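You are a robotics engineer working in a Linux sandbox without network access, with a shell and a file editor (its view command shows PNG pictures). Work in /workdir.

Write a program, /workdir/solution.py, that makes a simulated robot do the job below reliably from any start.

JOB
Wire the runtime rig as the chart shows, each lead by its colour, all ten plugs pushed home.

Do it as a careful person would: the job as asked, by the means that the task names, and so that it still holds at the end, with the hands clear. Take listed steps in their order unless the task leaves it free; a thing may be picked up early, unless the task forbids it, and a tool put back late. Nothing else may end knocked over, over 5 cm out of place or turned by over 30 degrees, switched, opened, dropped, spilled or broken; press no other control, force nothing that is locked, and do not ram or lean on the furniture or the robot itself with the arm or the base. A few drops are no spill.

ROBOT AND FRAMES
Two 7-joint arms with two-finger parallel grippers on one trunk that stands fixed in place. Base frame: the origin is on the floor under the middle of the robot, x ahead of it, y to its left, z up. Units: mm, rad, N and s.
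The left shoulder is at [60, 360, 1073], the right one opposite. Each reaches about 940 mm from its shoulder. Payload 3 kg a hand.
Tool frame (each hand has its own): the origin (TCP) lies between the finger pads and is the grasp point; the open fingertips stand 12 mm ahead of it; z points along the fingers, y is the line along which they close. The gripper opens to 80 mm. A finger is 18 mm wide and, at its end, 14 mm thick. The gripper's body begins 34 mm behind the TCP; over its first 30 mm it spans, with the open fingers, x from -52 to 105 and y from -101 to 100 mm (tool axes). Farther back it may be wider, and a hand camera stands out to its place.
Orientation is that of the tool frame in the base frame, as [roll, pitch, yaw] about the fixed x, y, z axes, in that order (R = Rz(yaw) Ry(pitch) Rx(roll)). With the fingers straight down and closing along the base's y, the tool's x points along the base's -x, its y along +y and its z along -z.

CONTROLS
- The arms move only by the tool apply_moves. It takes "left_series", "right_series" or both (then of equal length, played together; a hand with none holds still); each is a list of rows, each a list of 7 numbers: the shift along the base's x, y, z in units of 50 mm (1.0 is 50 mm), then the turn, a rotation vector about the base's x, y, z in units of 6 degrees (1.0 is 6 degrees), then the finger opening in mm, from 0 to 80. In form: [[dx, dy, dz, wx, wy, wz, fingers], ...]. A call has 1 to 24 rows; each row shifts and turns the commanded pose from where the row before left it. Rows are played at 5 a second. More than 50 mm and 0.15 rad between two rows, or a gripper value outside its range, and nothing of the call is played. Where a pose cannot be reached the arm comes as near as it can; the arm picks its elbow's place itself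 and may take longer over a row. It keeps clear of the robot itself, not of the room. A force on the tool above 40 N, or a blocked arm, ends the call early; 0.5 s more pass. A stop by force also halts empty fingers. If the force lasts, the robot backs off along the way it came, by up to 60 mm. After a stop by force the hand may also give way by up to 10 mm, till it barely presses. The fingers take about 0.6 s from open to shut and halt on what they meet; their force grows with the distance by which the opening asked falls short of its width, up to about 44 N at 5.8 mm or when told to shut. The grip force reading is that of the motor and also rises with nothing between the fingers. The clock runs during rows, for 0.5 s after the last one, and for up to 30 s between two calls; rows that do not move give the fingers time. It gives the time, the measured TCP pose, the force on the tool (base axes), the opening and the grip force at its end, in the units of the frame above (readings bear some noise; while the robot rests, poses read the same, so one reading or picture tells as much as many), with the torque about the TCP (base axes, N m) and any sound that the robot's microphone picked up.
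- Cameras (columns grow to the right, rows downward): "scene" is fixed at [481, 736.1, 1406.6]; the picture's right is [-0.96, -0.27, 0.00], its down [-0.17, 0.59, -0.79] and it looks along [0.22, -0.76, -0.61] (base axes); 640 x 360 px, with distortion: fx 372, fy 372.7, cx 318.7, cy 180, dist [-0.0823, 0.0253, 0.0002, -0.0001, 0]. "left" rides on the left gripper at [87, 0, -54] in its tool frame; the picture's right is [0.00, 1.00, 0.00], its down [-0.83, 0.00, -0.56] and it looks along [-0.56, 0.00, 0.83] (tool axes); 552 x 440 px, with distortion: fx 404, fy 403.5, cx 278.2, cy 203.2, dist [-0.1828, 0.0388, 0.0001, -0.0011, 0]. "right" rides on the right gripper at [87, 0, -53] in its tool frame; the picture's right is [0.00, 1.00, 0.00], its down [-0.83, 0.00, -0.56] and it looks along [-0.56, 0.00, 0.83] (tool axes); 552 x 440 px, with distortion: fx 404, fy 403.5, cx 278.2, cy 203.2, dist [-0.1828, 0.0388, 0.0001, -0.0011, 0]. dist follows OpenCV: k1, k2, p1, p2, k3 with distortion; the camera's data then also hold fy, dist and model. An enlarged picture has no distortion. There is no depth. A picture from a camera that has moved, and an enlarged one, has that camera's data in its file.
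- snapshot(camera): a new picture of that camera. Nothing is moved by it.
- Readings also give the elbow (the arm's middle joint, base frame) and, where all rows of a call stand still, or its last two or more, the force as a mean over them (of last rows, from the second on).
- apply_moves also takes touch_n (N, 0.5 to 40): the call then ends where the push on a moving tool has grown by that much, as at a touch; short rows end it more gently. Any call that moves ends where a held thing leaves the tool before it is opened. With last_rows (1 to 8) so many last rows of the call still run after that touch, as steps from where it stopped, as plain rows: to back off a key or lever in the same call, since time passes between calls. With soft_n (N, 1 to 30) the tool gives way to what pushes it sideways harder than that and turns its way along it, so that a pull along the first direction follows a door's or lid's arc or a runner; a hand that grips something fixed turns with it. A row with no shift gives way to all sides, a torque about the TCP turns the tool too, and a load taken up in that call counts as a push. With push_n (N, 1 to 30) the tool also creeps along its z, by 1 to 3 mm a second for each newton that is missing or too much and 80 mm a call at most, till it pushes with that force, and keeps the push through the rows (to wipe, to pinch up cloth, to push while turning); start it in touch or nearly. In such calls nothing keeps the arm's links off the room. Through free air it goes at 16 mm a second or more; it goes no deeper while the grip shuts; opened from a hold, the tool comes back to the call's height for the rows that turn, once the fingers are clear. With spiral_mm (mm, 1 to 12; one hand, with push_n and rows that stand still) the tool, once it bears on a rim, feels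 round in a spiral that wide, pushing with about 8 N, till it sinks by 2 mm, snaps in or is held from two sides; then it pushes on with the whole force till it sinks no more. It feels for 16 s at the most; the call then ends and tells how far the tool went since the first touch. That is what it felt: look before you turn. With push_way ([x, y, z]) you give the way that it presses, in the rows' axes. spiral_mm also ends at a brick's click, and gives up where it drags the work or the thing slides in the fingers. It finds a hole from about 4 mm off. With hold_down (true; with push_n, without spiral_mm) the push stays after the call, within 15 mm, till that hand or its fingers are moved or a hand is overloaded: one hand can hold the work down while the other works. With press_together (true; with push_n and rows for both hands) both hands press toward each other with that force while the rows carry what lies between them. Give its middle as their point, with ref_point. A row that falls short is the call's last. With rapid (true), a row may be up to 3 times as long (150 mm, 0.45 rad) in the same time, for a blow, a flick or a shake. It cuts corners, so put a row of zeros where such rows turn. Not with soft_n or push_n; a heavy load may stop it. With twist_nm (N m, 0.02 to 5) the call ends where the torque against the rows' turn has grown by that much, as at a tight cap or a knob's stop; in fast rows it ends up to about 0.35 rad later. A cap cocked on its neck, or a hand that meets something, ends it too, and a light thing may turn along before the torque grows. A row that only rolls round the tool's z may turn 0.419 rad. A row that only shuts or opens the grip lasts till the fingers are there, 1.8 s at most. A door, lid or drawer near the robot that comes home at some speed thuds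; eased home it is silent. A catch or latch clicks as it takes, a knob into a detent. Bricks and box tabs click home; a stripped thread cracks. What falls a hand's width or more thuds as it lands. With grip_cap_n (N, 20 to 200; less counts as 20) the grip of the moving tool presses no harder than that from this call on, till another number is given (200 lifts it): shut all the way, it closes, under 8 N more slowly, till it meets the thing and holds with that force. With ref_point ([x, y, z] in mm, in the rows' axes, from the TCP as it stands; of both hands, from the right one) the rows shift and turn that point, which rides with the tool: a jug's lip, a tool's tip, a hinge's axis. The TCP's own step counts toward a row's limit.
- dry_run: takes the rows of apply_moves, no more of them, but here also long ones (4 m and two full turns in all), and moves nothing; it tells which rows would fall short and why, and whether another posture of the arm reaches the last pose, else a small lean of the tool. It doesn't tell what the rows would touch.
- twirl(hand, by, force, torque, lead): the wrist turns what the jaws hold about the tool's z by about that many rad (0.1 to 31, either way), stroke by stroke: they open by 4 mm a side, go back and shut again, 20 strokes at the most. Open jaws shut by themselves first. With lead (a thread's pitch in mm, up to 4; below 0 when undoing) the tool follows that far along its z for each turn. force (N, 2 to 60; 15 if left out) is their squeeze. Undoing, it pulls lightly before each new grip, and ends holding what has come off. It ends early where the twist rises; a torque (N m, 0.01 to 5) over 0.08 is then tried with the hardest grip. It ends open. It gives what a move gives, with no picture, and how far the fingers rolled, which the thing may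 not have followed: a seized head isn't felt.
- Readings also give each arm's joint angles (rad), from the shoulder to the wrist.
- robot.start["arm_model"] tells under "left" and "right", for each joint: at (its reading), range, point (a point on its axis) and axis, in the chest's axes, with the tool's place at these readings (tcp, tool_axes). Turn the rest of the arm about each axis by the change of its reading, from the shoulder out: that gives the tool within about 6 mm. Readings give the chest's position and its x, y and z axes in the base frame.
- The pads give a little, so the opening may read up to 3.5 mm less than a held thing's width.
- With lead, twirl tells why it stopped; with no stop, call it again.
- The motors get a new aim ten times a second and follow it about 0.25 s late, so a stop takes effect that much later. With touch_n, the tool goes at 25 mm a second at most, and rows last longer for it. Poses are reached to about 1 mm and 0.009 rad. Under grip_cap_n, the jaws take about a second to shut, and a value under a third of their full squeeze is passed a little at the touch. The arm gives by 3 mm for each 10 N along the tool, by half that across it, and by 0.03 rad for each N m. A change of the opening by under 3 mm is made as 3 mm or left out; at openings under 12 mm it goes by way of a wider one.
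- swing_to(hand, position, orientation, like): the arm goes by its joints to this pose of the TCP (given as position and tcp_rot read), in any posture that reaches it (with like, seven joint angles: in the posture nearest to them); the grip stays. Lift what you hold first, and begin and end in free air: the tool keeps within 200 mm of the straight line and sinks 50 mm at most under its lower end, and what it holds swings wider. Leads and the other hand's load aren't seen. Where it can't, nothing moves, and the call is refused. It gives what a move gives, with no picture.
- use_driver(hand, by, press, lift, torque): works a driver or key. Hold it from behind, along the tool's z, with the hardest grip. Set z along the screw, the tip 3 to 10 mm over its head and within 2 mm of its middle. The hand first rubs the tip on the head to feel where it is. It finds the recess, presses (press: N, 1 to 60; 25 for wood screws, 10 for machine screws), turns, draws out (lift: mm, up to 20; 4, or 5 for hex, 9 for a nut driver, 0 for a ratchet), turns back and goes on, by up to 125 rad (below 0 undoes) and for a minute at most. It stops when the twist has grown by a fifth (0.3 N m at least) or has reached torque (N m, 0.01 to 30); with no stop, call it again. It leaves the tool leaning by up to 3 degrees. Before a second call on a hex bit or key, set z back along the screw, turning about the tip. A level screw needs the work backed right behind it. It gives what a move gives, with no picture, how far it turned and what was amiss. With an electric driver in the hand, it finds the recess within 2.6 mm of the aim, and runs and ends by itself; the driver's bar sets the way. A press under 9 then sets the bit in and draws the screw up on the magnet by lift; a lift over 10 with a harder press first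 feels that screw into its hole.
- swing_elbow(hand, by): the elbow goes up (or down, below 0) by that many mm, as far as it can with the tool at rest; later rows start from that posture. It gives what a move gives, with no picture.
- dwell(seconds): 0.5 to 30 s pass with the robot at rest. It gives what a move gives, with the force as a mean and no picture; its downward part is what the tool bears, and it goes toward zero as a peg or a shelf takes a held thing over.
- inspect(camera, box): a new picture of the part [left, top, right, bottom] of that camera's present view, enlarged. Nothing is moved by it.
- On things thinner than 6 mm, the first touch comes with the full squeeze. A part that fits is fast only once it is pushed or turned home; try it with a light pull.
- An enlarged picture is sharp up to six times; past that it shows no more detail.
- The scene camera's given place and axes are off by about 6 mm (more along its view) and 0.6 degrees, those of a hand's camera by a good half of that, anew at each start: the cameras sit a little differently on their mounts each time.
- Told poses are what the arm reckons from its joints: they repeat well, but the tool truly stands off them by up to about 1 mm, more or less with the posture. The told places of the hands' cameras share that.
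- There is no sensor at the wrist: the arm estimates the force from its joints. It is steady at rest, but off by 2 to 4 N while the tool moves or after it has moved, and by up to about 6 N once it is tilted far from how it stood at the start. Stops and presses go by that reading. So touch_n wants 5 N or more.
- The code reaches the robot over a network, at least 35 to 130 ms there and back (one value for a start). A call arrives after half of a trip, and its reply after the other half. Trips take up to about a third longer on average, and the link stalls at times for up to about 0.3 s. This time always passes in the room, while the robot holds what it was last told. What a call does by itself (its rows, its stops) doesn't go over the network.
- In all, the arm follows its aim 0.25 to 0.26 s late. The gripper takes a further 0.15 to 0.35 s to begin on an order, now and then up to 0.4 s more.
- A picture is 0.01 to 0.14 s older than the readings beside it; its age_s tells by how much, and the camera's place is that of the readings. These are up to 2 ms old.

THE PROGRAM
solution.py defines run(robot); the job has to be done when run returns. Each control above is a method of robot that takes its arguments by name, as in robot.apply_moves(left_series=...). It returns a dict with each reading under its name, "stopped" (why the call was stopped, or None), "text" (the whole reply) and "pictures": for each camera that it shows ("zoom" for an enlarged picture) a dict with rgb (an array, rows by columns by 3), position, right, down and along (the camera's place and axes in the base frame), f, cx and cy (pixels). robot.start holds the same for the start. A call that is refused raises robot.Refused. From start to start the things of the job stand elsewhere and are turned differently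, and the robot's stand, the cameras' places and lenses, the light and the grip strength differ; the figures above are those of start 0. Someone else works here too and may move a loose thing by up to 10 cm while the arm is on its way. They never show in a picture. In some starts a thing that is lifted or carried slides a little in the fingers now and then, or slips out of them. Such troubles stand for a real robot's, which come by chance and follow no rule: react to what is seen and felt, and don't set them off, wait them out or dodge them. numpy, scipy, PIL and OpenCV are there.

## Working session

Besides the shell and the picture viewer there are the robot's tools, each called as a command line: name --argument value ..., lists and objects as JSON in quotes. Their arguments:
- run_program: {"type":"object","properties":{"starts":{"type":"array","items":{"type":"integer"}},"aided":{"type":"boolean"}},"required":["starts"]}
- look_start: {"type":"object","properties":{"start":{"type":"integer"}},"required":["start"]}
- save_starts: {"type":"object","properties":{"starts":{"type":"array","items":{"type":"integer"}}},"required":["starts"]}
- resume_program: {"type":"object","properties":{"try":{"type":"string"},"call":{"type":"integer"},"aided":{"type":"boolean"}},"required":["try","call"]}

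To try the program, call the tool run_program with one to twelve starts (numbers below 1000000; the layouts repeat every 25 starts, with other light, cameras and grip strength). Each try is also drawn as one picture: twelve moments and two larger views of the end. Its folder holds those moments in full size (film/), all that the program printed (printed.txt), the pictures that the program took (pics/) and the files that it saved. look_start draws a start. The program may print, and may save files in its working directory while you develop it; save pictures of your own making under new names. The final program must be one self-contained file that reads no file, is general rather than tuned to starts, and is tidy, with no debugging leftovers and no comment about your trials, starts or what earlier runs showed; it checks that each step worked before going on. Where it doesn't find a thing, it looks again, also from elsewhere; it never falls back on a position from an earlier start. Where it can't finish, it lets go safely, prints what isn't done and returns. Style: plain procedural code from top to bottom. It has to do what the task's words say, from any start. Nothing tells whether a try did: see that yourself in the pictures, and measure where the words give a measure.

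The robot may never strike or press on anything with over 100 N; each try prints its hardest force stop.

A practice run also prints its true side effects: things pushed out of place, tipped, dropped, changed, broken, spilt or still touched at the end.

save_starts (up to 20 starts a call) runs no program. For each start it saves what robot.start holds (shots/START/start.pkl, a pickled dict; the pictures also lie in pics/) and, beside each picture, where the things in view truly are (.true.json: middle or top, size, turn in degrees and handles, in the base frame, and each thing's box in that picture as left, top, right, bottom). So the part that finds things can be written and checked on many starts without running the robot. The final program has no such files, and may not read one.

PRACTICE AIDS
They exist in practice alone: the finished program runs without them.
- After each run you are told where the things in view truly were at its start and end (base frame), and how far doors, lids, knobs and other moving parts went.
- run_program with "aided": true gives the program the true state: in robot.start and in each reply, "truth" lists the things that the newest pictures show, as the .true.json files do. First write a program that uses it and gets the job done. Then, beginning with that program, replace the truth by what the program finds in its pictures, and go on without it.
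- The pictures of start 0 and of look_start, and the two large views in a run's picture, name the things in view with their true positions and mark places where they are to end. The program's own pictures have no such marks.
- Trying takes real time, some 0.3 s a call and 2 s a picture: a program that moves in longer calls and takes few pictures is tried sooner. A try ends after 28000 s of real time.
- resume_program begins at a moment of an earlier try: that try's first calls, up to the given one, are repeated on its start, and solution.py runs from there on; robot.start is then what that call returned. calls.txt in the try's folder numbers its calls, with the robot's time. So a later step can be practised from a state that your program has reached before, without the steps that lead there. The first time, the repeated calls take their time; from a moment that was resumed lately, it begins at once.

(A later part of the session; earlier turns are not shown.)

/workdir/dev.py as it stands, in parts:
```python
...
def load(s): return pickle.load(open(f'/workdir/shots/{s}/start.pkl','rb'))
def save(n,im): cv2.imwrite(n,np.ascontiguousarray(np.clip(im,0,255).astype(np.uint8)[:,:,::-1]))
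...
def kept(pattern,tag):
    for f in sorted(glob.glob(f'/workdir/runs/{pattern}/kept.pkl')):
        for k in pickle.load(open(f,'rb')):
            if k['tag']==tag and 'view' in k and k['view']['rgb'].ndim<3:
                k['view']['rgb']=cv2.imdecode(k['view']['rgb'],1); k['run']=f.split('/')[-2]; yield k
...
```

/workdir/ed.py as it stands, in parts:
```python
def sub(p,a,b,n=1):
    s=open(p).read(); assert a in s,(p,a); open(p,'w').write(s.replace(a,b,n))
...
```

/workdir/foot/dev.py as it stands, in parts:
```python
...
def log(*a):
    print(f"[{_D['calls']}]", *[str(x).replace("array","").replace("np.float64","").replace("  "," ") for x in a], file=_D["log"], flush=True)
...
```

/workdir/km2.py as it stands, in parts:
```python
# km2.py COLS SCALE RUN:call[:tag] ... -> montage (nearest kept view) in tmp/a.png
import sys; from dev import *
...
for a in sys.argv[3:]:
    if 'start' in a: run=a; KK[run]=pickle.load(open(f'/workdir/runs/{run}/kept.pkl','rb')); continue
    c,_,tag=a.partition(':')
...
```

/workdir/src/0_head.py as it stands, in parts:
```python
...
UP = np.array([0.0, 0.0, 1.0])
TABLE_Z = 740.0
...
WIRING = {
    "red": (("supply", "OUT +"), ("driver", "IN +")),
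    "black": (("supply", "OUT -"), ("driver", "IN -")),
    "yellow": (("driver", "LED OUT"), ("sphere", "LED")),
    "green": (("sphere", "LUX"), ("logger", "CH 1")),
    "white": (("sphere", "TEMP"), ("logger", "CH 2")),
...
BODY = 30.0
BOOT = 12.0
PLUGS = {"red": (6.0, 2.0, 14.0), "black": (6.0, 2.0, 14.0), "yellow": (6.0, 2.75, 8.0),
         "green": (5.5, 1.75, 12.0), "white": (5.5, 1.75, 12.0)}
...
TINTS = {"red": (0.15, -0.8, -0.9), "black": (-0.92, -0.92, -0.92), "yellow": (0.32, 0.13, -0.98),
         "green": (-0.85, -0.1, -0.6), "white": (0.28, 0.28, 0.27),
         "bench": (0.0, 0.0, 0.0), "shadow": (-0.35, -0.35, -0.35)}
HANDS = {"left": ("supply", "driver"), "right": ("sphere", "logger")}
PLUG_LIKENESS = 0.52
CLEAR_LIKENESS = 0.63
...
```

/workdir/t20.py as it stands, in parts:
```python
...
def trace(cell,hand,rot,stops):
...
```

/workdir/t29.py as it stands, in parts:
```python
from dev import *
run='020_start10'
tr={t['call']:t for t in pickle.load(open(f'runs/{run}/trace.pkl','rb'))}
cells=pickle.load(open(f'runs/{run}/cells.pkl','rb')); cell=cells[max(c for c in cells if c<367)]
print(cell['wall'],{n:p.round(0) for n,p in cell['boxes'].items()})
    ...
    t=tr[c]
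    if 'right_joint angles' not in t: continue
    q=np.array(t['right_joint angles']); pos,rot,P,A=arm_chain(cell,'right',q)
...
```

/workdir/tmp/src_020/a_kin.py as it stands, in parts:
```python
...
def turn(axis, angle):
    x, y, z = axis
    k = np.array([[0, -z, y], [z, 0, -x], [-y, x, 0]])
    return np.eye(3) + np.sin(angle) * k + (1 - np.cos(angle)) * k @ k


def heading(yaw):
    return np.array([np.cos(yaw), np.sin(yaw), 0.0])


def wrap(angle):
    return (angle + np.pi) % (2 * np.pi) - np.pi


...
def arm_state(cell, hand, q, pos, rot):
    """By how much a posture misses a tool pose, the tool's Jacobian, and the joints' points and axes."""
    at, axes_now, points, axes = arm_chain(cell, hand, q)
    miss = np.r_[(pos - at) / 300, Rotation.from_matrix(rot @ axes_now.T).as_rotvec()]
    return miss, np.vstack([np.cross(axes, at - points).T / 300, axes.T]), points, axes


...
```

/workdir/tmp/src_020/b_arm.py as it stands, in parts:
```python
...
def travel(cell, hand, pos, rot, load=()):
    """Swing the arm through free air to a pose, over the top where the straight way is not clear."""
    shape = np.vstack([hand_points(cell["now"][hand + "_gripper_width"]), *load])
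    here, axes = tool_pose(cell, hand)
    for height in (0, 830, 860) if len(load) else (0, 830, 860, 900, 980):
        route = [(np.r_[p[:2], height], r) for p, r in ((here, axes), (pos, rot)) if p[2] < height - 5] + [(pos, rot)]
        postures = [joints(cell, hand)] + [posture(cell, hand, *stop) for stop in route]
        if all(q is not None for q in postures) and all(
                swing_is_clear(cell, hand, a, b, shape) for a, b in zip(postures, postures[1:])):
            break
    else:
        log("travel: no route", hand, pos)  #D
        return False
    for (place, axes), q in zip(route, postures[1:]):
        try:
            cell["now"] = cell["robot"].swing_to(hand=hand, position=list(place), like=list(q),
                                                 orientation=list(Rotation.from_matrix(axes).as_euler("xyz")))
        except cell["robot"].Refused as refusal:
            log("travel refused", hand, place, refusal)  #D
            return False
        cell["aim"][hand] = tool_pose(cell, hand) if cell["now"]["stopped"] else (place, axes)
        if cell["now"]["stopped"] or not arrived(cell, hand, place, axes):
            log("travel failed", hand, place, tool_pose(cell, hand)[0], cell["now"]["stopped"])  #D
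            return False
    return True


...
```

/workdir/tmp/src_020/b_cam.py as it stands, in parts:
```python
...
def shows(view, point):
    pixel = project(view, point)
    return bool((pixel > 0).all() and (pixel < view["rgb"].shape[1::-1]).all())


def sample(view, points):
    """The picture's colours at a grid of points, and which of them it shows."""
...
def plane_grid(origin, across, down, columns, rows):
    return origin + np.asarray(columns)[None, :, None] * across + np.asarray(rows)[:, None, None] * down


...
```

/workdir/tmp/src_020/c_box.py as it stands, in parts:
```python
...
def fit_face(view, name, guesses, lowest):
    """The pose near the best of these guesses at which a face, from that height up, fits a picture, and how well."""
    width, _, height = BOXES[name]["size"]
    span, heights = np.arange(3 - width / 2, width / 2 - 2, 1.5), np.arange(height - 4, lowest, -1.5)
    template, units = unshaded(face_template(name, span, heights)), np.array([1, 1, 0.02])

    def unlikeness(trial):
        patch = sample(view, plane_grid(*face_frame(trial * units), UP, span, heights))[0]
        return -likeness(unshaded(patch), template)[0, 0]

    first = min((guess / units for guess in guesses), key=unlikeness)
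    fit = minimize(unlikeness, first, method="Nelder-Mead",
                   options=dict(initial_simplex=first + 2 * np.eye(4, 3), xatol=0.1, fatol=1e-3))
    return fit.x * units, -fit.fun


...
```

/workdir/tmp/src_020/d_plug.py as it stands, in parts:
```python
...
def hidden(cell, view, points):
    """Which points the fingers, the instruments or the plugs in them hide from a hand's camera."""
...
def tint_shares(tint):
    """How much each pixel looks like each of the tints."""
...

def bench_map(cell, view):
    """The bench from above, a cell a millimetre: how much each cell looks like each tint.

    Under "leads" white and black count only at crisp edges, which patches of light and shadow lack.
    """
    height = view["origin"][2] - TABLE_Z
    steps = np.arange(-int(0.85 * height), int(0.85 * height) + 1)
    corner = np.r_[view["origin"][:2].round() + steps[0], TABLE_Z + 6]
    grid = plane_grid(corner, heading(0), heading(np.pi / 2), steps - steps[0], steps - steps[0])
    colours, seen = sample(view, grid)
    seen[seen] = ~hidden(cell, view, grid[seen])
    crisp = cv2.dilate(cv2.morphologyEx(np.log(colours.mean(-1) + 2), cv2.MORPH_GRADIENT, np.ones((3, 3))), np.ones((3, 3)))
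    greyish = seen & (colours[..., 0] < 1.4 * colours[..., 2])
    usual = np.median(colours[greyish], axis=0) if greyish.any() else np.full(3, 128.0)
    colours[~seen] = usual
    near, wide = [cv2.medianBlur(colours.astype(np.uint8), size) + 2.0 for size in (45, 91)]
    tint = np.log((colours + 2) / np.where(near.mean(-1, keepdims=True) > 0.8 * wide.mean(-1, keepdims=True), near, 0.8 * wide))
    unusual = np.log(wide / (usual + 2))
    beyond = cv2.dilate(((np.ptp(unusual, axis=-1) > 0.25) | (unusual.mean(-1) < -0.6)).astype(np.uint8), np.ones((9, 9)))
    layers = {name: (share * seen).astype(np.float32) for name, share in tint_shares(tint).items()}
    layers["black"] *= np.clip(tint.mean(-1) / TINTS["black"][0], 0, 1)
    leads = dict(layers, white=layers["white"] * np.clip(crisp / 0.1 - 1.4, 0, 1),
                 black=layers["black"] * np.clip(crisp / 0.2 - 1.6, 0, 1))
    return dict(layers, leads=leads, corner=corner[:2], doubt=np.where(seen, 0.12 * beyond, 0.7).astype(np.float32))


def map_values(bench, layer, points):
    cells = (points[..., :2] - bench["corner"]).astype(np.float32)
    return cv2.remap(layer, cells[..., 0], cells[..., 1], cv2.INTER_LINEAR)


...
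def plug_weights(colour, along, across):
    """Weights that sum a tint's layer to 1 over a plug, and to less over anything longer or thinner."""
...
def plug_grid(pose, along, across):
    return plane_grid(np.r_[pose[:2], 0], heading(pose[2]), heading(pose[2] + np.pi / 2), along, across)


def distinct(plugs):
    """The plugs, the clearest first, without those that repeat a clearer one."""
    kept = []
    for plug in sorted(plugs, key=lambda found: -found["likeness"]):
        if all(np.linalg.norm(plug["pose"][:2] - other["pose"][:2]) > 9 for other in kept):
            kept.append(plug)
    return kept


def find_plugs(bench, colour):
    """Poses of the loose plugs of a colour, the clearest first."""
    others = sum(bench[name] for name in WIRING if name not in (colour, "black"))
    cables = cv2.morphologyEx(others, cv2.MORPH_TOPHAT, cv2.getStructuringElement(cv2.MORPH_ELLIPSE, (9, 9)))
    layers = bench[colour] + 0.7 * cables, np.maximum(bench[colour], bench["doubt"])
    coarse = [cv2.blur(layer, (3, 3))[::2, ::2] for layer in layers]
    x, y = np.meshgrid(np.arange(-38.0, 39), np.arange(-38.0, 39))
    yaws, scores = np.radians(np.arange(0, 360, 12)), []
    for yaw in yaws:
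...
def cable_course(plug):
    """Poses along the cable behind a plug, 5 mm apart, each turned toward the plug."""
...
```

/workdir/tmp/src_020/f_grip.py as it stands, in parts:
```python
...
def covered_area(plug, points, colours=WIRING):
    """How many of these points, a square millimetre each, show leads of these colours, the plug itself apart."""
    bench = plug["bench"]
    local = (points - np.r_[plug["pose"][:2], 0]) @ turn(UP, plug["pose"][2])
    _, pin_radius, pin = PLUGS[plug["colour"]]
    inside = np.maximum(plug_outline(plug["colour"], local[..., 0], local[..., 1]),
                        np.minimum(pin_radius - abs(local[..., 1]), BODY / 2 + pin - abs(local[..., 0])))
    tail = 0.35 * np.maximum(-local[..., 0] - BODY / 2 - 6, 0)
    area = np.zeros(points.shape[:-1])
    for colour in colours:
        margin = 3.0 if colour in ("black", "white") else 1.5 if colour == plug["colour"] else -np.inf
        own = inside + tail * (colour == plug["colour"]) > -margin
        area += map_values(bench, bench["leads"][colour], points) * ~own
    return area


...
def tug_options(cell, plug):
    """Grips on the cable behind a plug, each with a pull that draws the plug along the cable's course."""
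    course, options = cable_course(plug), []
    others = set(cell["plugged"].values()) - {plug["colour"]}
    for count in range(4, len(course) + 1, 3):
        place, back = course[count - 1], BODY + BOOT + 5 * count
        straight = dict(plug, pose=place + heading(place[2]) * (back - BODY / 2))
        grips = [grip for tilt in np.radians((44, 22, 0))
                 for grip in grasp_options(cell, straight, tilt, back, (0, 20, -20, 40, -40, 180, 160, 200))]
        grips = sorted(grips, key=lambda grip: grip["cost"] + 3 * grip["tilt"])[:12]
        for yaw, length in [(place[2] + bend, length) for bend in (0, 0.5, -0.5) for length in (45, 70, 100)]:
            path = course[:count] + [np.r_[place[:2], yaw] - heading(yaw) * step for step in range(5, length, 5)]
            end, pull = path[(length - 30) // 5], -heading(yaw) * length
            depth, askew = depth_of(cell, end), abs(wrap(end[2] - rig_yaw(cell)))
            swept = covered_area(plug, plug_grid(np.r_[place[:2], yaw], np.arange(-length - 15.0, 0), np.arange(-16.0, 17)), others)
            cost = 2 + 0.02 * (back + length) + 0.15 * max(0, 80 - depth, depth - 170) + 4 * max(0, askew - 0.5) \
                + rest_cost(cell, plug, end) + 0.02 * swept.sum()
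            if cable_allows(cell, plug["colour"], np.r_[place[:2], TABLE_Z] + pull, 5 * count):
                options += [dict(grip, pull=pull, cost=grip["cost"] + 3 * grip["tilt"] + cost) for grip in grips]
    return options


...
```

```bash
cd /workdir && cat > t30.py <<'E'
from dev import *
rows=[]
for f in sorted(glob.glob('runs/020_*/trace.pkl')):
    run=f.split('/')[1]; tr=[t for t in pickle.load(open(f,'rb')) if 'right_joint angles' in t]
    cells=pickle.load(open(f'runs/{run}/cells.pkl','rb')); cell=cells[min(cells)]
    for a,b in zip(tr,tr[1:]):
        if b['name']!='swing_to': continue
        h=max(HANDS,key=lambda h:np.abs(np.subtract(a[h+'_joint angles'],b[h+'_joint angles'])).max())
        qa,qb=np.array(a[h+'_joint angles']),np.array(b[h+'_joint angles'])
        if run=='020_start10' and b['call'] in(367,385): qb=np.array([-0.02,0.58,0.39,2.09,-1.99,0.39,-1.01])
        sv=[np.linalg.svd(arm_state(cell,h,qa+s*(qb-qa),np.zeros(3),np.eye(3))[1],compute_uv=False)[-1] for s in np.linspace(0,1,9)]
        rows.append((min(sv),run,b['call'],h,qa,qb,b['time']-a['time'],bool(b['stopped'])))
rows.sort(key=lambda r:r[0]); print(len(rows),np.percentile([r[0] for r in rows],[1,5,25,50]))
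for r in rows[:14]: print(round(r[0],3),r[1][4:],*r[2:6],round(r[6],1),r[7])
print()
for r in sorted(rows,key=lambda r:min(r[4][5],r[5][5]))[:14]: print(round(r[0],3),r[1][4:],*r[2:6],round(r[6],1),r[7])
E
python3 t30.py
```

```text
925 [0.09 0.12 0.16 0.22]
0.038 start8 280 right [-0.08 -0.31  0.16  2.73 -0.49  0.28 -2.32] [-0.18  0.95  0.56  1.8  -2.18 -0.34 -2.14] 3.1 False
0.042 start8 458 right [-0.23  0.28  0.79  2.24 -1.63  0.59 -1.16] [-0.9   0.06  1.56  2.5  -1.56  0.54 -1.03] 12.6 False
0.042 start8 460 right [-0.9   0.06  1.56  2.5  -1.56  0.54 -1.03] [-0.08 -0.31  0.16  2.73 -0.5   0.28 -2.31] 14.4 False
0.044 start8 422 right [-0.2   0.27  0.75  2.24 -1.6   0.57 -1.17] [-0.89  0.06  1.55  2.5  -1.57  0.55 -1.02] 11.9 False
0.044 start8 424 right [-0.89  0.06  1.55  2.5  -1.57  0.55 -1.02] [-0.09 -0.31  0.17  2.74 -0.48  0.28 -2.33] 14.3 False
0.047 start8 496 right [-0.91  0.07  1.57  2.5  -1.57  0.55 -1.02] [-0.09 -0.31  0.17  2.73 -0.48  0.28 -2.32] 12.2 False
0.047 start8 494 right [-0.2   0.27  0.75  2.24 -1.61  0.57 -1.16] [-0.91  0.07  1.57  2.5  -1.57  0.55 -1.02] 11.2 False
0.063 start10 357 right [-0.26  0.05  0.91  2.46 -1.54  0.53 -1.04] [-0.15  0.78  0.37  1.96 -1.99 -0.39 -2.28] 2.5 False
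0.074 start10 375 right [-0.27  0.03  0.9   2.48 -1.55  0.5  -1.03] [-0.15  0.8   0.37  1.91 -2.07 -0.39 -2.18] 2.4 False
0.086 start10 319 right [-0.35 -0.06  0.65  2.55 -1.87  0.26 -0.95] [-1.1   0.16  1.7   2.52 -1.66  0.59 -1.03] 7.2 False
0.09 start10 393 right [-0.29  0.02  0.91  2.49 -1.55  0.49 -1.04] [-0.14  0.86  0.38  1.74 -2.34 -0.48 -1.96] 2.3 False
0.091 start10 367 right [-0.14  0.77  0.37  1.97 -1.99 -0.4  -2.27] [-0.02  0.58  0.39  2.09 -1.99  0.39 -1.01] 3.0 True
0.097 start6 403 right [-0.33  0.7   0.22  1.88 -2.14 -0.2  -1.57] [-0.51  0.13  0.66  2.37 -1.97  0.25 -1.03] 1.8 False
0.101 start10 385 right [-0.14  0.79  0.36  1.92 -2.07 -0.4  -2.17] [-0.02  0.58  0.39  2.09 -1.99  0.39 -1.01] 2.9 True

0.125 start10 403 right [-0.13  0.85  0.37  1.76 -2.32 -0.48 -1.96] [-0.01  0.58  0.38  2.09 -1.98  0.38 -1.01] 3.0 False
0.09 start10 393 right [-0.29  0.02  0.91  2.49 -1.55  0.49 -1.04] [-0.14  0.86  0.38  1.74 -2.34 -0.48 -1.96] 2.3 False
0.177 start12 269 right [-0.42  0.96  0.53  1.7  -2.38 -0.47 -2.01] [-0.42  0.68  0.61  2.06 -2.33  0.45 -0.96] 3.1 False
0.138 start12 259 right [-0.43  0.45  1.05  2.19 -1.69  0.74 -1.2 ] [-0.43  0.97  0.54  1.7  -2.4  -0.46 -2.  ] 2.6 False
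0.101 start10 385 right [-0.14  0.79  0.36  1.92 -2.07 -0.4  -2.17] [-0.02  0.58  0.39  2.09 -1.99  0.39 -1.01] 2.9 True
0.114 start13 319 right [-0.31  0.8   0.4   1.89 -2.17 -0.4  -2.09] [-0.18  0.66  0.44  1.99 -2.    0.35 -1.14] 3.0 False
0.091 start10 367 right [-0.14  0.77  0.37  1.97 -1.99 -0.4  -2.27] [-0.02  0.58  0.39  2.09 -1.99  0.39 -1.01] 3.0 True
0.074 start10 375 right [-0.27  0.03  0.9   2.48 -1.55  0.5  -1.03] [-0.15  0.8   0.37  1.91 -2.07 -0.39 -2.18] 2.4 False
0.153 start6 119 left [-0.38  0.95  0.56  1.76 -2.32 -0.39 -2.04] [-0.28  0.86  0.67  1.83 -2.08  0.56 -1.22] 2.5 False
0.063 start10 357 right [-0.26  0.05  0.91  2.46 -1.54  0.53 -1.04] [-0.15  0.78  0.37  1.96 -1.99 -0.39 -2.28] 2.5 False
0.103 start13 309 right [-0.33  0.36  1.06  2.26 -1.62  0.76 -1.12] [-0.33  0.81  0.41  1.88 -2.18 -0.39 -2.1 ] 2.4 False
0.128 start6 108 left [-0.49  0.32  0.98  2.27 -1.71  0.58 -1.17] [-0.34  0.97  0.55  1.72 -2.32 -0.39 -2.02] 2.2 False
0.125 start22 294 right [-0.55  0.25  0.95  2.32 -1.75  0.49 -1.16] [-0.44  0.98  0.55  1.7  -2.34 -0.39 -1.98] 2.2 False
0.159 start22 304 right [-0.45  0.96  0.55  1.72 -2.32 -0.38 -1.99] [-0.37  0.77  0.56  1.89 -2.23  0.41 -1.1 ] 2.6 False
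```

```bash
cd /workdir && cat > t31.py <<'E'
from dev import *
# dexterity while holding a plug near the sockets
D=[]
for f in sorted(glob.glob('runs/020_*/trace.pkl')):
    run=f.split('/')[1]; tr=[t for t in pickle.load(open(f,'rb')) if 'right_joint angles' in t]
    cells=pickle.load(open(f'runs/{run}/cells.pkl','rb')); cell=cells[min(cells)]
    for h in HANDS:
        s=[np.linalg.svd(arm_state(cell,h,np.array(t[h+'_joint angles']),np.zeros(3),np.eye(3))[1],compute_uv=False)[-1] for t in tr if 788<t[h+'_position'][2]<795 and t[h+'_gripper_width']<13]
        D.append(min(s))
print(np.round(D,3).tolist())
E
python3 t31.py; cat > t32.py <<'E'
import sys; from dev import *
import dev
def tp(k):
    c=k['colour']; out=[]
    for t in k['truth']:
        if t['name']==c+' plug' and t['centre'][2]<770:
            y=np.radians(t['yaw']+90); out.append(np.r_[(np.array(t['centre'])+heading(y)*(6-PLUGS[c][2]/2))[:2],y])
    return out
ims=[]
for a in sys.argv[1:]:
    run,call=a.split(':')
    K=[k for k in pickle.load(open(f'runs/020_start{run}/kept.pkl','rb')) if k['call']==int(call) and k['tag'] in('seek','close')][0]
    K['view']['rgb']=cv2.imdecode(K['view']['rgb'],1); c=K['colour']
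    b=bench_map(K['cell'],K['view'])
    others = sum(b[name] for name in WIRING if name not in (c, "black"))
    cables = cv2.morphologyEx(others, cv2.MORPH_TOPHAT, cv2.getStructuringElement(cv2.MORPH_ELLIPSE, (9, 9)))
    layers = b[c] + 0.7 * cables, np.maximum(b[c], b["doubt"])
    along, across = np.arange(-36, 20, 0.5), np.arange(-10, 10.1, 0.5)
    weights = plug_weights(c, *np.meshgrid(along, across))
    def unl(trial):
        points = plug_grid(trial * [1, 1, 0.05], along, across)
        return -(weights * np.where(weights > 0, *[map_values(b, layer, points) for layer in layers])).sum()
    for t in tp(K):
        r=[]
        for flip in(0,np.pi):
            first=np.r_[t[:2],(t[2]+flip)/.05]; r.append(-minimize(unl,first,method='Nelder-Mead',options=dict(initial_simplex=first+np.eye(4,3),xatol=.1,fatol=1e-3)).fun)
        print(a,c,np.round(r,2))
        g=plug_grid(t,np.arange(-50,35,.33),np.arange(-20,20,.33))
        im=np.stack([map_values(b,l,g) for l in (layers[0],b[c],b['doubt'])],-1)*255
        im=np.vstack([im,sample(K['view'],g+UP*746)[0]]); cv2.putText(im,a,(3,12),0,.45,(255,255,0)); ims.append(im)
while len(ims)%6: ims.append(ims[0]*0)
save('tmp/a.png',np.vstack([np.hstack(ims[i:i+6]) for i in range(0,len(ims),6)]))
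E
python3 t32.py 21:154 19:340 1:370 6:562 1:283 13:403 21:328 21:331 4:356
```

```text
[0.327, 0.232, 0.33, 0.234, 0.263, 0.148, 0.298, 0.229, 0.298, 0.213, 0.333, 0.244, 0.296, 0.14, 0.276, 0.176, 0.257, 0.175, 0.255, 0.144, 0.325, 0.238, 0.27, 0.155]
21:154 black [0.69 0.48]
19:340 green [0.21 0.66]
19:340 green [0.21 0.42]
1:370 green [0.75 0.63]
1:370 green [0.89 0.66]
6:562 green [0.84 0.76]
1:283 yellow [0.29 0.63]
13:403 green [0.56 0.14]
21:328 green [0.82 0.58]
21:328 green [0.89 0.68]
21:331 green [0.84 0.61]
21:331 green [0.21 0.66]
4:356 green [0.9  0.65]
4:356 green [0.2  0.62]
```

View /workdir/tmp/a.png

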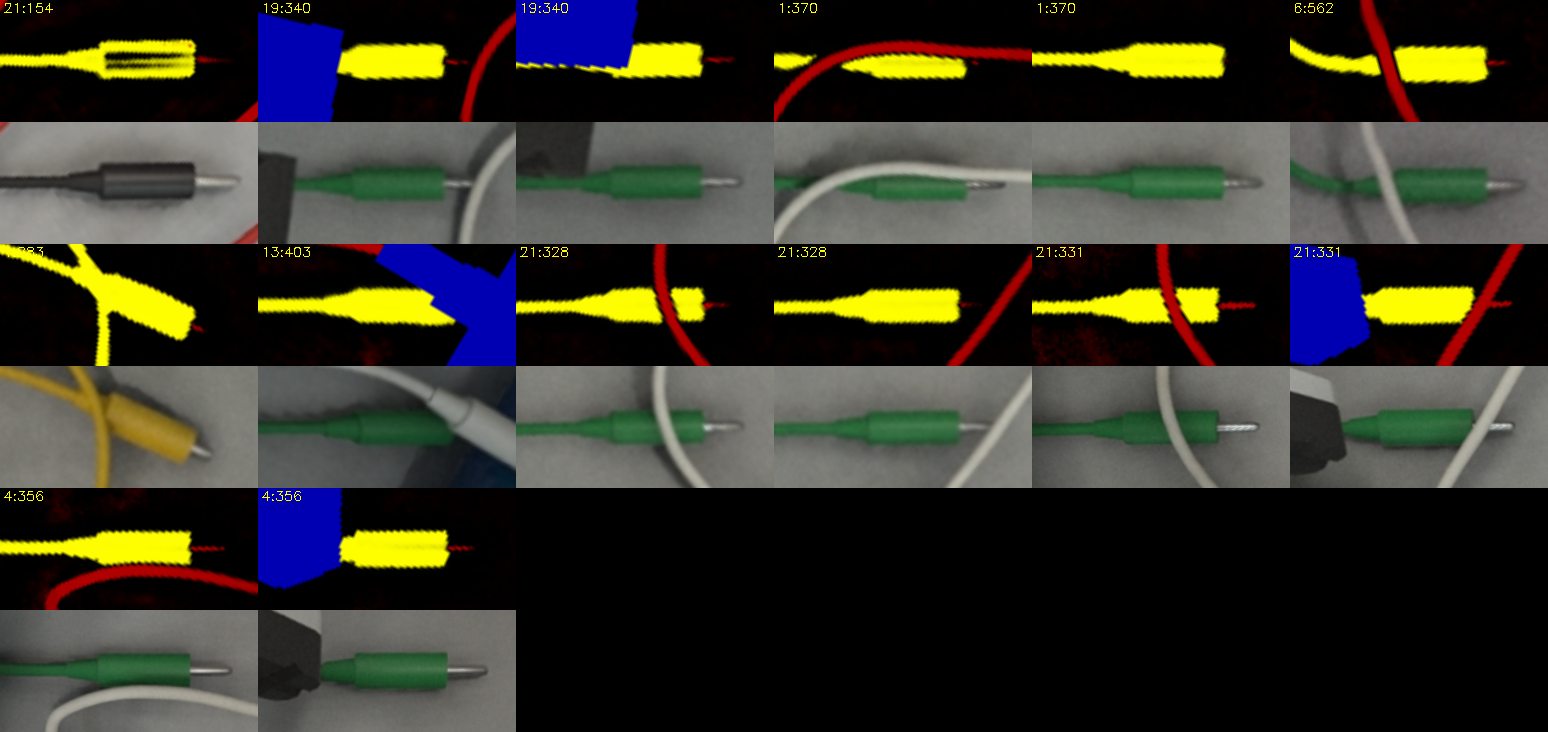

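```bash
cd /workdir && cat ed.py && cat src/b_cam.py && cat > e1.py <<'E'
from ed import *
f='src/d_plug.py'
s=open(f).read()
a=s.index('def bench_map'); b=s.index('def map_values')
s=s[:a]+'''def tint_layers(cell, view, grid):
    """How much the points of a grid on the bench look like each tint, and which of them the picture shows.

    The "crisp" layers count white and black only at sharp edges, which patches of light and shadow lack.
    """
    colours, seen = sample(view, grid)
    seen[seen] = ~hidden(cell, view, grid[seen])
    crisp = cv2.dilate(cv2.morphologyEx(np.log(colours.mean(-1) + 2), cv2.MORPH_GRADIENT, np.ones((3, 3))), np.ones((3, 3)))
    greyish = seen & (colours[..., 0] < 1.4 * colours[..., 2])
    usual = np.median(colours[greyish], axis=0) if greyish.any() else np.full(3, 128.0)
    colours[~seen] = usual
    near, wide = [cv2.medianBlur(colours.astype(np.uint8), size) + 2.0 for size in (45, 91)]
    tint = np.log((colours + 2) / np.where(near.mean(-1, keepdims=True) > 0.8 * wide.mean(-1, keepdims=True), near, 0.8 * wide))
    unusual = np.log(wide / (usual + 2))
    beyond = cv2.dilate(((np.ptp(unusual, axis=-1) > 0.25) | (unusual.mean(-1) < -0.6)).astype(np.uint8), np.ones((9, 9)))
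    layers = dict(tint_shares(tint), doubt=0.12 * beyond)
    layers["black"] *= np.clip(tint.mean(-1) / TINTS["black"][0], 0, 1)
    sharpness = dict(white=np.clip(crisp / 0.1 - 1.4, 0, 1), black=np.clip(crisp / 0.2 - 1.6, 0, 1))
    layers.update({"crisp " + colour: layers[colour] * sharpness.get(colour, 1) for colour in WIRING})
    return layers, seen


def bench_map(cell, *views):
    """The bench from above as layers of tints, a cell a millimetre; later views fill in what the first one misses."""
    reach = int(0.85 * (views[0]["origin"][2] - TABLE_Z))
    corner, steps = views[0]["origin"][:2].round() - reach, np.arange(2 * reach + 1)
    grid = plane_grid(np.r_[corner, TABLE_Z + 6], heading(0), heading(np.pi / 2), steps, steps)
    bench = dict(corner=corner, doubt=0.7)
    for view in reversed(views):
        layers, seen = tint_layers(cell, view, grid)
        bench.update({name: np.where(seen, layer, bench.get(name, 0)).astype(np.float32) for name, layer in layers.items()})
    return bench


'''+s[b:]
a=s.index('def find_plugs')
s=s[:a]+'''def cable_course(bench, colour, pose):
    """Poses along the cable behind a plug, 5 mm apart, each turned toward the plug."""
    place, yaw = pose[:2] - heading(pose[2])[:2] * (BODY / 2 + BOOT), pose[2]
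    bends, course, covered = np.radians(np.arange(-36, 37, 3)), [], 0
    while len(course) < 28 and covered < 5:
        ways = np.stack([np.cos(yaw + bends), np.sin(yaw + bends)], axis=1)
        support = map_values(bench, bench["crisp " + colour], place - ways[:, None] * np.arange(2.0, 13)[:, None]).mean(axis=1)
        support = np.convolve(support, np.ones(5) / 5, "same")
        best = np.argmax(support - 0.1 * abs(bends))
        covered = covered + 1 if support[best] < 0.25 else 0
        place, yaw = place - 5 * ways[best], yaw + bends[best]
        course.append(np.r_[place, yaw])
    return course[:len(course) - covered]


def fit_plug(bench, colour, layers, guess):
    """The plug that fits best near a guessed pose; the layers speak for and against it, as does a missing cable."""
    along, across = np.arange(-36, 20, 0.5), np.arange(-10, 10.1, 0.5)
    weights, scale = plug_weights(colour, *np.meshgrid(along, across)), np.array([1, 1, 0.05])

    def unlikeness(trial):
        points = plug_grid(trial * scale, along, across)
        return -(weights * np.where(weights > 0, *[map_values(bench, layer, points) for layer in layers])).sum()

    fit = minimize(unlikeness, guess / scale, method="Nelder-Mead",
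                   options=dict(initial_simplex=guess / scale + np.eye(4, 3), xatol=0.1, fatol=1e-3))
    pose = np.r_[fit.x[:2], wrap(fit.x[2] * scale[2])]
    course = cable_course(bench, colour, pose)
    return dict(colour=colour, pose=pose, bench=bench, course=course, likeness=-fit.fun - 0.035 * max(0, 6 - len(course)))


def find_plugs(bench, colour):
    """The loose plugs of a colour, the clearest first."""
    others = sum(bench[name] for name in WIRING if name not in (colour, "black"))
    cables = cv2.morphologyEx(others, cv2.MORPH_TOPHAT, cv2.getStructuringElement(cv2.MORPH_ELLIPSE, (9, 9)))
    thick = cv2.morphologyEx(bench[colour], cv2.MORPH_OPEN, cv2.getStructuringElement(cv2.MORPH_ELLIPSE, (7, 7)))
    layers = bench[colour] + 0.7 * cables, np.maximum((bench[colour] + thick) / 2, bench["doubt"])
    coarse = [cv2.blur(layer, (3, 3))[::2, ::2] for layer in layers]
    x, y = np.meshgrid(np.arange(-38.0, 39), np.arange(-38.0, 39))
    yaws, scores = np.radians(np.arange(0, 360, 12)), []
    for yaw in yaws:
        weights = plug_weights(colour, x * np.cos(yaw) + y * np.sin(yaw), y * np.cos(yaw) - x * np.sin(yaw))
        weights = 4 * cv2.blur(weights, (2, 2))[::2, ::2]
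        scores.append(cv2.filter2D(coarse[0], -1, weights.clip(0)) + cv2.filter2D(coarse[1], -1, weights.clip(None, 0)))
    best, best_yaw = np.max(scores, axis=0), yaws[np.argmax(scores, axis=0)]
    plugs = []
    for _ in range(8):
        row, column = np.unravel_index(np.argmax(best), best.shape)
        if best[row, column] < 0.65 * PLUG_LIKENESS:
            break
        cv2.circle(best, (int(column), int(row)), 8, 0, -1)
        guess = np.r_[bench["corner"] + (2 * column, 2 * row), best_yaw[row, column]]
        reverse, plug = sorted((fit_plug(bench, colour, layers, guess + UP * flip) for flip in (0, np.pi)),
                               key=lambda found: found["likeness"])
        if plug["likeness"] > max(PLUG_LIKENESS, reverse["likeness"] + 0.08):
            plugs.append(plug)
    return distinct(plugs)


'''
open(f,'w').write(s)
sub('src/f_grip.py','bench["leads"][colour]','bench["crisp " + colour]')
sub('src/f_grip.py','''    course, options = cable_course(plug), []''','''    course, options = plug["course"], []''')
E
python3 e1.py; cat > t28.py <<'E'
# detector check on kept seek/close views: t28.py GLOB [part/parts]
import sys; from dev import *
import dev
cv2.setNumThreads(1)
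def tp(k):
    c=k['colour']; out=[]
    for t in k['truth']:
        if t['name']==c+' plug' and t['centre'][2]<770:
            y=np.radians(t['yaw']+90); out.append(np.r_[(np.array(t['centre'])+heading(y)*(6-PLUGS[c][2]/2))[:2],y])
    return out
part,parts=map(int,sys.argv[2].split('/')); R=[]; i=0
for f in sorted(glob.glob(f'runs/{sys.argv[1]}/kept.pkl')):
    run=f.split('/')[1]
    for k in pickle.load(open(f,'rb')):
        if k['tag'] not in('seek','close') or (run=='020_start8' and k['call']>399) or (run=='020_start1' and 292<k['call']<300) or (run in('020_start1','020_start13') and k['call']>440): continue
        i+=1
        if i%parts!=part: continue
        k['view']['rgb']=cv2.imdecode(k['view']['rgb'],1)
        t0=time.time(); b=bench_map(k['cell'],k['view']); t1=time.time(); F=find_plugs(b,k['colour']); T=tp(k); t2=time.time()
        same=lambda f,t: np.linalg.norm(f['pose'][:2]-t[:2])<9 and abs(wrap(f['pose'][2]-t[2]))<.45
        for t in T:
            if map_values(b,b['doubt'],plug_grid(t,np.arange(-35,15.),np.arange(-8,9.))).mean()<0.1 and shows(k['view'],np.r_[t[:2],746]):
                R.append(('true',run,k['call'],k['tag'],k['colour'],max([round(float(f['likeness']),2) for f in F if same(f,t)]+[0]),max([len(f['course']) for f in F if same(f,t)]+[0]),t1-t0,t2-t1))
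        R+=[('false',run,k['call'],k['tag'],k['colour'],round(float(f['likeness']),2),len(f['course']),0,0) for f in F if not any(same(f,t) for t in T)]
pickle.dump(R,open(f'tmp/det_{part}.pkl','wb'))
E
cat > t28b.py <<'E'
import pickle,sys,numpy as np
R=sum([pickle.load(open(f'tmp/det_{p}.pkl','rb')) for p in sys.argv[1:]],[])
T=[r for r in R if r[0]=='true']; print(len(T),'times',np.mean([r[7:] for r in T],0))
for c in('red','black','yellow','green','white'): print(c,np.percentile([r[5] for r in T if r[4]==c],[0,5,25,50]),np.percentile([r[6] for r in T if r[4]==c],[0,5,25,50]))
for r in sorted(R):
    if r[0]=='false' or r[5]<.6: print(r[0],r[1][4:],*r[2:7])
E
export OMP_NUM_THREADS=1 OPENBLAS_NUM_THREADS=1; (timeout 550 python3 t28.py '020*' 0/2 & timeout 550 python3 t28.py '020*' 1/2; wait); python3 t28b.py 0 1
```

```text
def sub(p,a,b,n=1):
    s=open(p).read(); assert a in s,(p,a); open(p,'w').write(s.replace(a,b,n))
def between(p,a,b,new):
    s=open(p).read(); i=s.index(a); j=s.index(b,i+1) if b else len(s); open(p,'w').write(s[:i]+new+s[j:])
# ---------------------------------------------------------------- cameras

def corrected(picture, fix):
    """The picture's camera, shifted and turned on its mount by fix (six numbers, in its own axes)."""
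    axes = np.stack([picture["right"], picture["down"], picture["along"]], axis=1)
    return dict(picture, origin=picture["position"] + axes @ fix[:3],
                axes=axes @ Rotation.from_rotvec(fix[3:]).as_matrix())


def project(view, points):
    """Pixels of points in the base frame."""
    local = (np.asarray(points, float) - view["origin"]) @ view["axes"]
    depth = np.maximum(local[..., 2], 1.0)
    x, y = local[..., 0] / depth, local[..., 1] / depth
    if "dist" in view:
        k1, k2, p1, p2, k3 = view["dist"]
        r = np.minimum(x * x + y * y, 1.6)
        scale = 1 + r * (k1 + r * (k2 + r * k3))
        x, y = (x * scale + 2 * p1 * x * y + p2 * (r + 2 * x * x),
                y * scale + p1 * (r + 2 * y * y) + 2 * p2 * x * y)
    return np.stack([view["f"] * x + view["cx"], view.get("fy", view["f"]) * y + view["cy"]], axis=-1)


def shows(view, point):
    pixel = project(view, point)
    return bool((pixel > 0).all() and (pixel < view["rgb"].shape[1::-1]).all())


def sample(view, points):
    """The picture's colours at a grid of points, and which of them it shows."""
    pixels = project(view, points).astype(np.float32)
    rows, columns = view["rgb"].shape[:2]
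    seen = (pixels > 0).all(-1) & (pixels[..., 0] < columns - 1) & (pixels[..., 1] < rows - 1)
    colours = cv2.remap(view["rgb"], pixels[..., 0], pixels[..., 1], cv2.INTER_LINEAR,
                        borderMode=cv2.BORDER_REPLICATE)
    return colours.astype(np.float32), seen


def plane_grid(origin, across, down, columns, rows):
    return origin + np.asarray(columns)[None, :, None] * across + np.asarray(rows)[:, None, None] * down


def likeness(image, template):
    """Correlation of a colour template with the image at every offset, each less its mean colour."""
    rows, columns = template.shape[:2]
    template = template - template.mean(axis=(0, 1))
    product = sum(cv2.matchTemplate(*pair, cv2.TM_CCORR) for pair in zip(cv2.split(image), cv2.split(template)))
    sums, squares = [table[rows:, columns:] - table[:-rows, columns:] - table[rows:, :-columns] + table[:-rows, :-columns]
                     for table in cv2.integral2(image, sdepth=cv2.CV_64F)]
    variance = (squares - sums ** 2 / (rows * columns)).sum(axis=-1)
    return product / np.sqrt(np.maximum(variance, 1e-6) * (template ** 2).sum())


def peak(scores):
    """Row and column of the highest score, to a fraction of a cell, and that score."""
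    i, j = np.unravel_index(np.argmax(scores), scores.shape)
    place = [float(i), float(j)]
    for axis, (line, k) in enumerate(((scores[:, j], i), (scores[i], j))):
        if 0 < k < len(line) - 1:
            place[axis] += 0.5 * (line[k + 1] - line[k - 1]) / max(2 * line[k] - line[k - 1] - line[k + 1], 1e-9)
    return place[0], place[1], float(scores[i, j])


373 times [0.86745953 1.69873695]
red [0.   0.83 0.87 0.89] [ 0.  3.  4. 18.]
black [0.     0.64   0.7575 0.8   ] [0.   3.   4.75 9.5 ]
yellow [0.    0.704 0.86  0.88 ] [ 0.   3.4  4.  19. ]
green [0.    0.698 0.79  0.85 ] [ 0.  3.  5. 11.]
white [0.6    0.6245 0.67   0.72  ] [1.  2.  3.  9.5]
false start1 287 seek yellow 0.64 16
false start11 400 seek green 0.54 28
false start12 90 seek black 0.59 23
false start13 407 seek green 0.52 23
false start13 439 seek green 0.53 23
false start21 328 seek green 0.69 10
false start21 331 close green 0.66 6
false start21 345 seek green 0.65 21
false start22 365 seek green 0.56 6
false start6 173 seek black 0.53 17
false start6 385 seek green 0.7 21
false start6 388 close green 0.55 2
false start8 335 seek green 0.53 13
false start8 335 seek green 0.61 22
false start8 355 seek green 0.63 12
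false start8 358 close green 0.53 4
false start8 380 close green 0.52 3
false start9 146 seek black 0.52 27
true start1 287 seek yellow 0 0
true start1 291 seek yellow 0 0
true start12 87 seek black 0 0
true start13 37 close black 0.56 12
true start13 403 seek green 0 0
true start13 435 seek green 0 0
true start21 154 seek black 0 0
true start6 73 seek red 0 0
```

```bash
cd /workdir && cat > t32.py <<'E'
import sys; from dev import *
import dev
ims=[]; KK={}
for a in sys.argv[1:]:
    run,call=a.split(':'); run=run if '_' in run else '020_start'+run
    if run not in KK: KK[run]=pickle.load(open(f'runs/{run}/kept.pkl','rb'))
    K=[k for k in KK[run] if k['call']==int(call) and k['tag'] in('seek','close')][0]
    dec=lambda v: dict(v,rgb=cv2.imdecode(v['rgb'],1))
    c=K['colour']; V=[dec(K['view'])]+[dec(v) for v in K.get('more',[])]
    b=bench_map(K['cell'],*V); F=find_plugs(b,c)
    im=np.stack([b[c],b['crisp '+c]*.6+.4*sum(b[o] for o in WIRING if o!=c),b['doubt']],-1)*255; im=np.ascontiguousarray(im.clip(0,255).astype(np.uint8))
    P=lambda p: tuple((p[:2]-b['corner']).round().astype(int))
    for f in F:
        cv2.arrowedLine(im,P(f['pose']-heading(f['pose'][2])*15),P(f['pose']+heading(f['pose'][2])*25),(0,255,255),1)
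        for q in f['course']: cv2.circle(im,P(q),1,(255,255,255),-1)
    im=np.ascontiguousarray(im.transpose(1,0,2)[::-1,::-1]); im=cv2.resize(im,(440,440),interpolation=cv2.INTER_AREA)
    cv2.putText(im,a+' '+c+' '+str([round(float(f['likeness']),2) for f in F]),(3,14),0,.5,(255,255,0)); ims.append(im)
while len(ims)%4: ims.append(ims[0]*0)
save('tmp/a.png',np.vstack([np.hstack(ims[i:i+4]) for i in range(0,len(ims),4)]))
E
python3 t32.py 21:154 12:87 12:90 21:328 6:385 8:335 13:403 6:173
```

```text
(no output)
```

View /workdir/tmp/a.png

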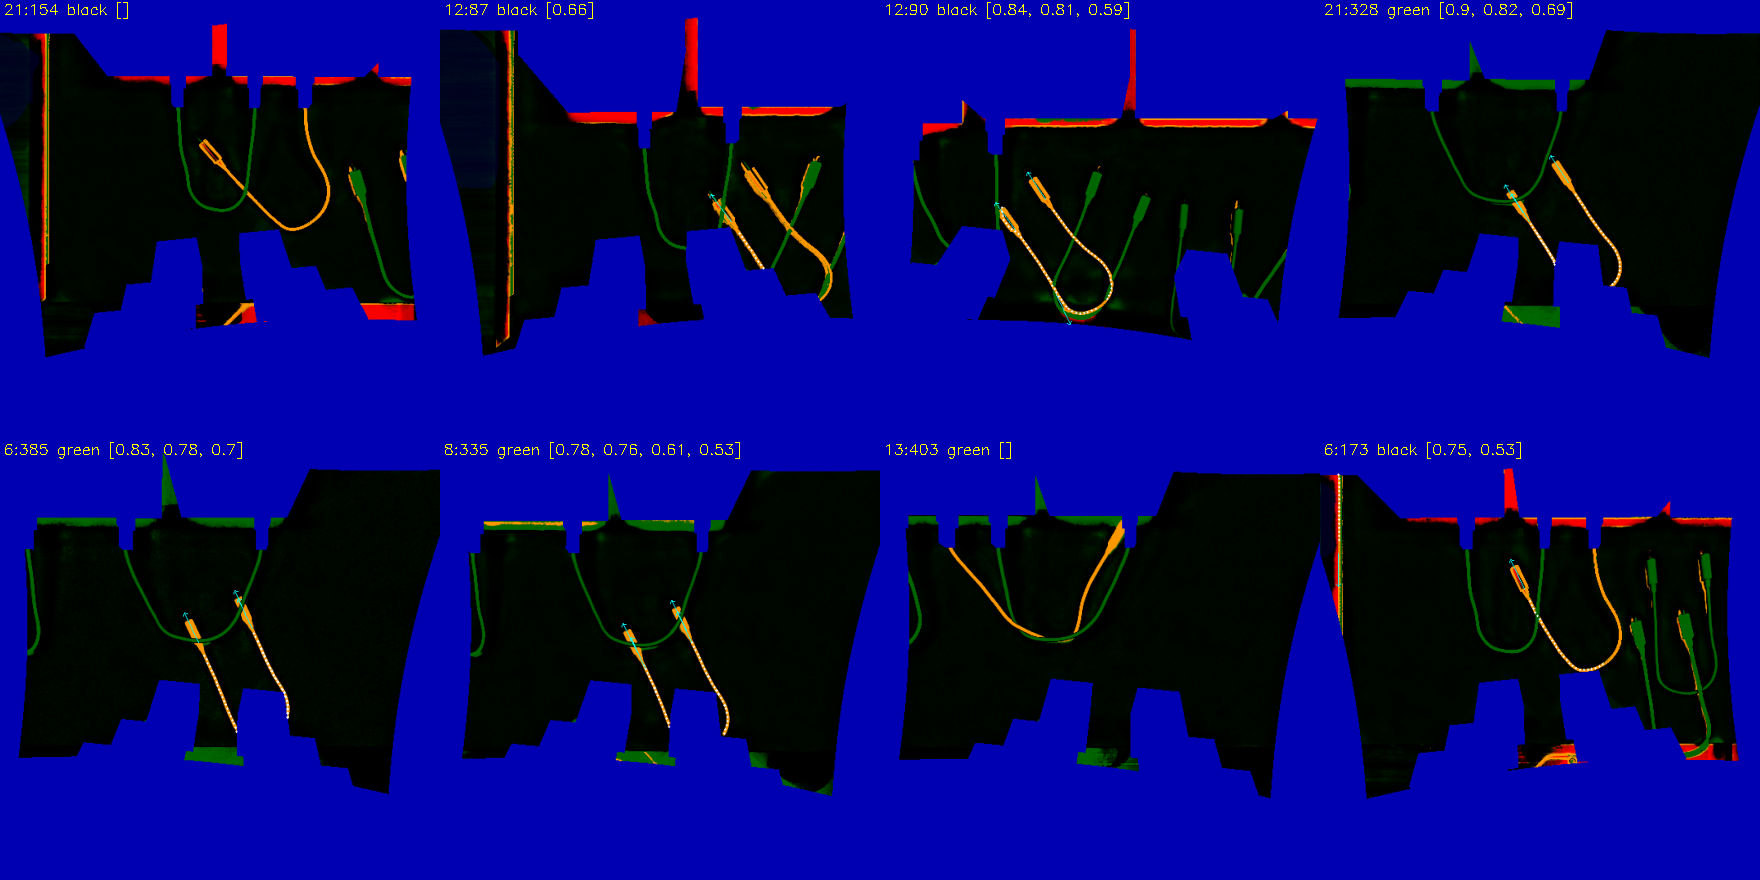

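```bash
cd /workdir && cat > t33.py <<'E'
import sys; from dev import *
import dev
_f=dev.fit_plug
def fp(bench,colour,layers,guess):
    p=_f(bench,colour,layers,guess); print('   ',(guess*[1,1,57.3]).round(),'->',(p['pose']*[1,1,57.3]).round(),round(p['likeness'],2),len(p['course'])); return p
dev.fit_plug=fp
for a in sys.argv[1:]:
    run,call=a.split(':'); run=run if '_' in run else '020_start'+run
    K=[k for k in pickle.load(open(f'runs/{run}/kept.pkl','rb')) if k['call']==int(call) and k['tag'] in('seek','close')][0]
    c=K['colour']; print(a,[t['centre'] for t in K['truth'] if t['name']==c+' plug'])
    find_plugs(bench_map(K['cell'],dict(K['view'],rgb=cv2.imdecode(K['view']['rgb'],1))),c)
E
python3 t33.py 21:154 13:403 1:283 | cut -c1-90
```

```text
21:154 [[648.0, 222.0, 746.0], [729.0, 117.0, 782.0]]
    [739. 420.   0.] -> [737. 421.   3.] 0.47 28
    [739. 420. 180.] -> [ 732.  420. -176.] 0.46 6
    [531. 422.   0.] -> [532. 422.  -2.] 0.53 8
    [531. 422. 180.] -> [ 529.  422. -180.] 0.48 28
    [689. 420.   0.] -> [690. 421.  -1.] 0.46 28
    [689. 420. 180.] -> [686. 421. 176.] 0.48 15
    [591. 422.   0.] -> [591. 422.  -1.] 0.5 20
    [591. 422. 180.] -> [589. 422. 180.] 0.51 28
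    [627. 420. 180.] -> [ 627.  420. -177.] 0.44 27
    [627. 420. 360.] -> [623. 422.  -0.] 0.43 26
    [575. 420.   0.] -> [573. 422.  -2.] 0.46 16
    [575. 420. 180.] -> [582. 422. 180.] 0.51 28
    [607. 420. 180.] -> [606. 422. 180.] 0.48 28
    [607. 420. 360.] -> [591. 422.  -1.] 0.5 20
    [549. 422.   0.] -> [532. 422.  -2.] 0.53 8
    [549. 422. 180.] -> [ 544.  422. -179.] 0.47 28
13:403 [[727.0, -117.0, 782.0], [718.0, -301.0, 746.0]]
    [ 593. -201.  240.] -> [ 593. -200. -121.] 0.49 24
    [ 593. -201.  420.] -> [ 599. -189.   70.] 0.41 5
    [ 613. -175.  228.] -> [ 617. -170. -135.] 0.48 16
    [ 613. -175.  408.] -> [ 613. -176.   55.] 0.44 9
1:283 [[599.0, -90.0, 750.0], [724.0, -162.0, 782.0]]
    [599. -91.  60.] -> [600. -90.  62.] 0.44 0
    [599. -91. 240.] -> [ 599.  -91. -117.] 0.74 15
```

```bash
cd /workdir && cat > e2.py <<'E'
from ed import *
f='src/d_plug.py'
sub(f,'''        if all(np.linalg.norm(plug["pose"][:2] - other["pose"][:2]) > 9 for other in kept):
''','''        offsets = [(plug["pose"] - other["pose"]) @ turn(UP, other["pose"][2])[:, :2] for other in kept]
        if all(np.linalg.norm(offset / (25, 9)) > 1 for offset in offsets):
''')
sub(f,'''def find_plugs(bench, colour):
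    """The loose plugs of a colour, the clearest first."""''','''def find_plugs(bench, colour, wanted=2):
    """The loose plugs of a colour, the clearest first; the search ends with the wanted number of clear ones."""''')
sub(f,'''np.maximum((bench[colour] + thick) / 2, bench["doubt"])''','''np.maximum(bench[colour] + thick, bench["doubt"]) / 2''')
sub(f,'''        if best[row, column] < 0.65 * PLUG_LIKENESS:
            break
        cv2.circle(best, (int(column), int(row)), 8, 0, -1)
''','''        if best[row, column] < 0.65 * PLUG_LIKENESS or sum(plug["likeness"] > CLEAR_LIKENESS for plug in plugs) == wanted:
            break
        ridges = cv2.connectedComponents(cv2.dilate((best > 0.8 * best[row, column]).astype(np.uint8), np.ones((7, 7))))[1]
        best[ridges == ridges[row, column]] = 0
''')
sub(f,'''            plugs.append(plug)
    return distinct(plugs)''','''            plugs = distinct(plugs + [plug])
    return plugs''')
sub(f,'0.035 * max(0, 6 - len(course))','0.05 * max(0, 4 - len(course))')
E
python3 e2.py; export OMP_NUM_THREADS=1 OPENBLAS_NUM_THREADS=1; (timeout 570 python3 t28.py '020*' 0/2 & timeout 570 python3 t28.py '020*' 1/2; wait); python3 t28b.py 0 1
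```

```text
373 times [0.69289779 1.38908923]
red [0.   0.86 0.89 0.92] [ 0.  3.  4. 18.]
black [0.     0.6795 0.7675 0.81  ] [ 0.   3.   5.  10.5]
yellow [0.    0.704 0.87  0.89 ] [ 0.   3.4  4.  19. ]
green [0.    0.736 0.8   0.88 ] [ 0.   3.6  5.  12. ]
white [0.62   0.66   0.7025 0.74  ] [1.  2.  3.  9.5]
false start1 287 seek yellow 0.64 16
false start13 388 seek green 0.56 13
false start13 407 seek green 0.52 23
false start13 407 seek green 0.54 18
false start13 409 seek green 0.61 24
false start13 415 seek green 0.56 28
false start13 421 seek green 0.55 28
false start13 439 seek green 0.53 23
false start13 439 seek green 0.54 18
false start6 173 seek black 0.55 16
false start6 385 seek green 0.7 21
true start1 287 seek yellow 0 0
true start1 291 seek yellow 0 0
true start12 87 seek black 0 0
true start13 37 close black 0.57 12
true start6 73 seek red 0 0
true start6 385 seek green 0 0
```

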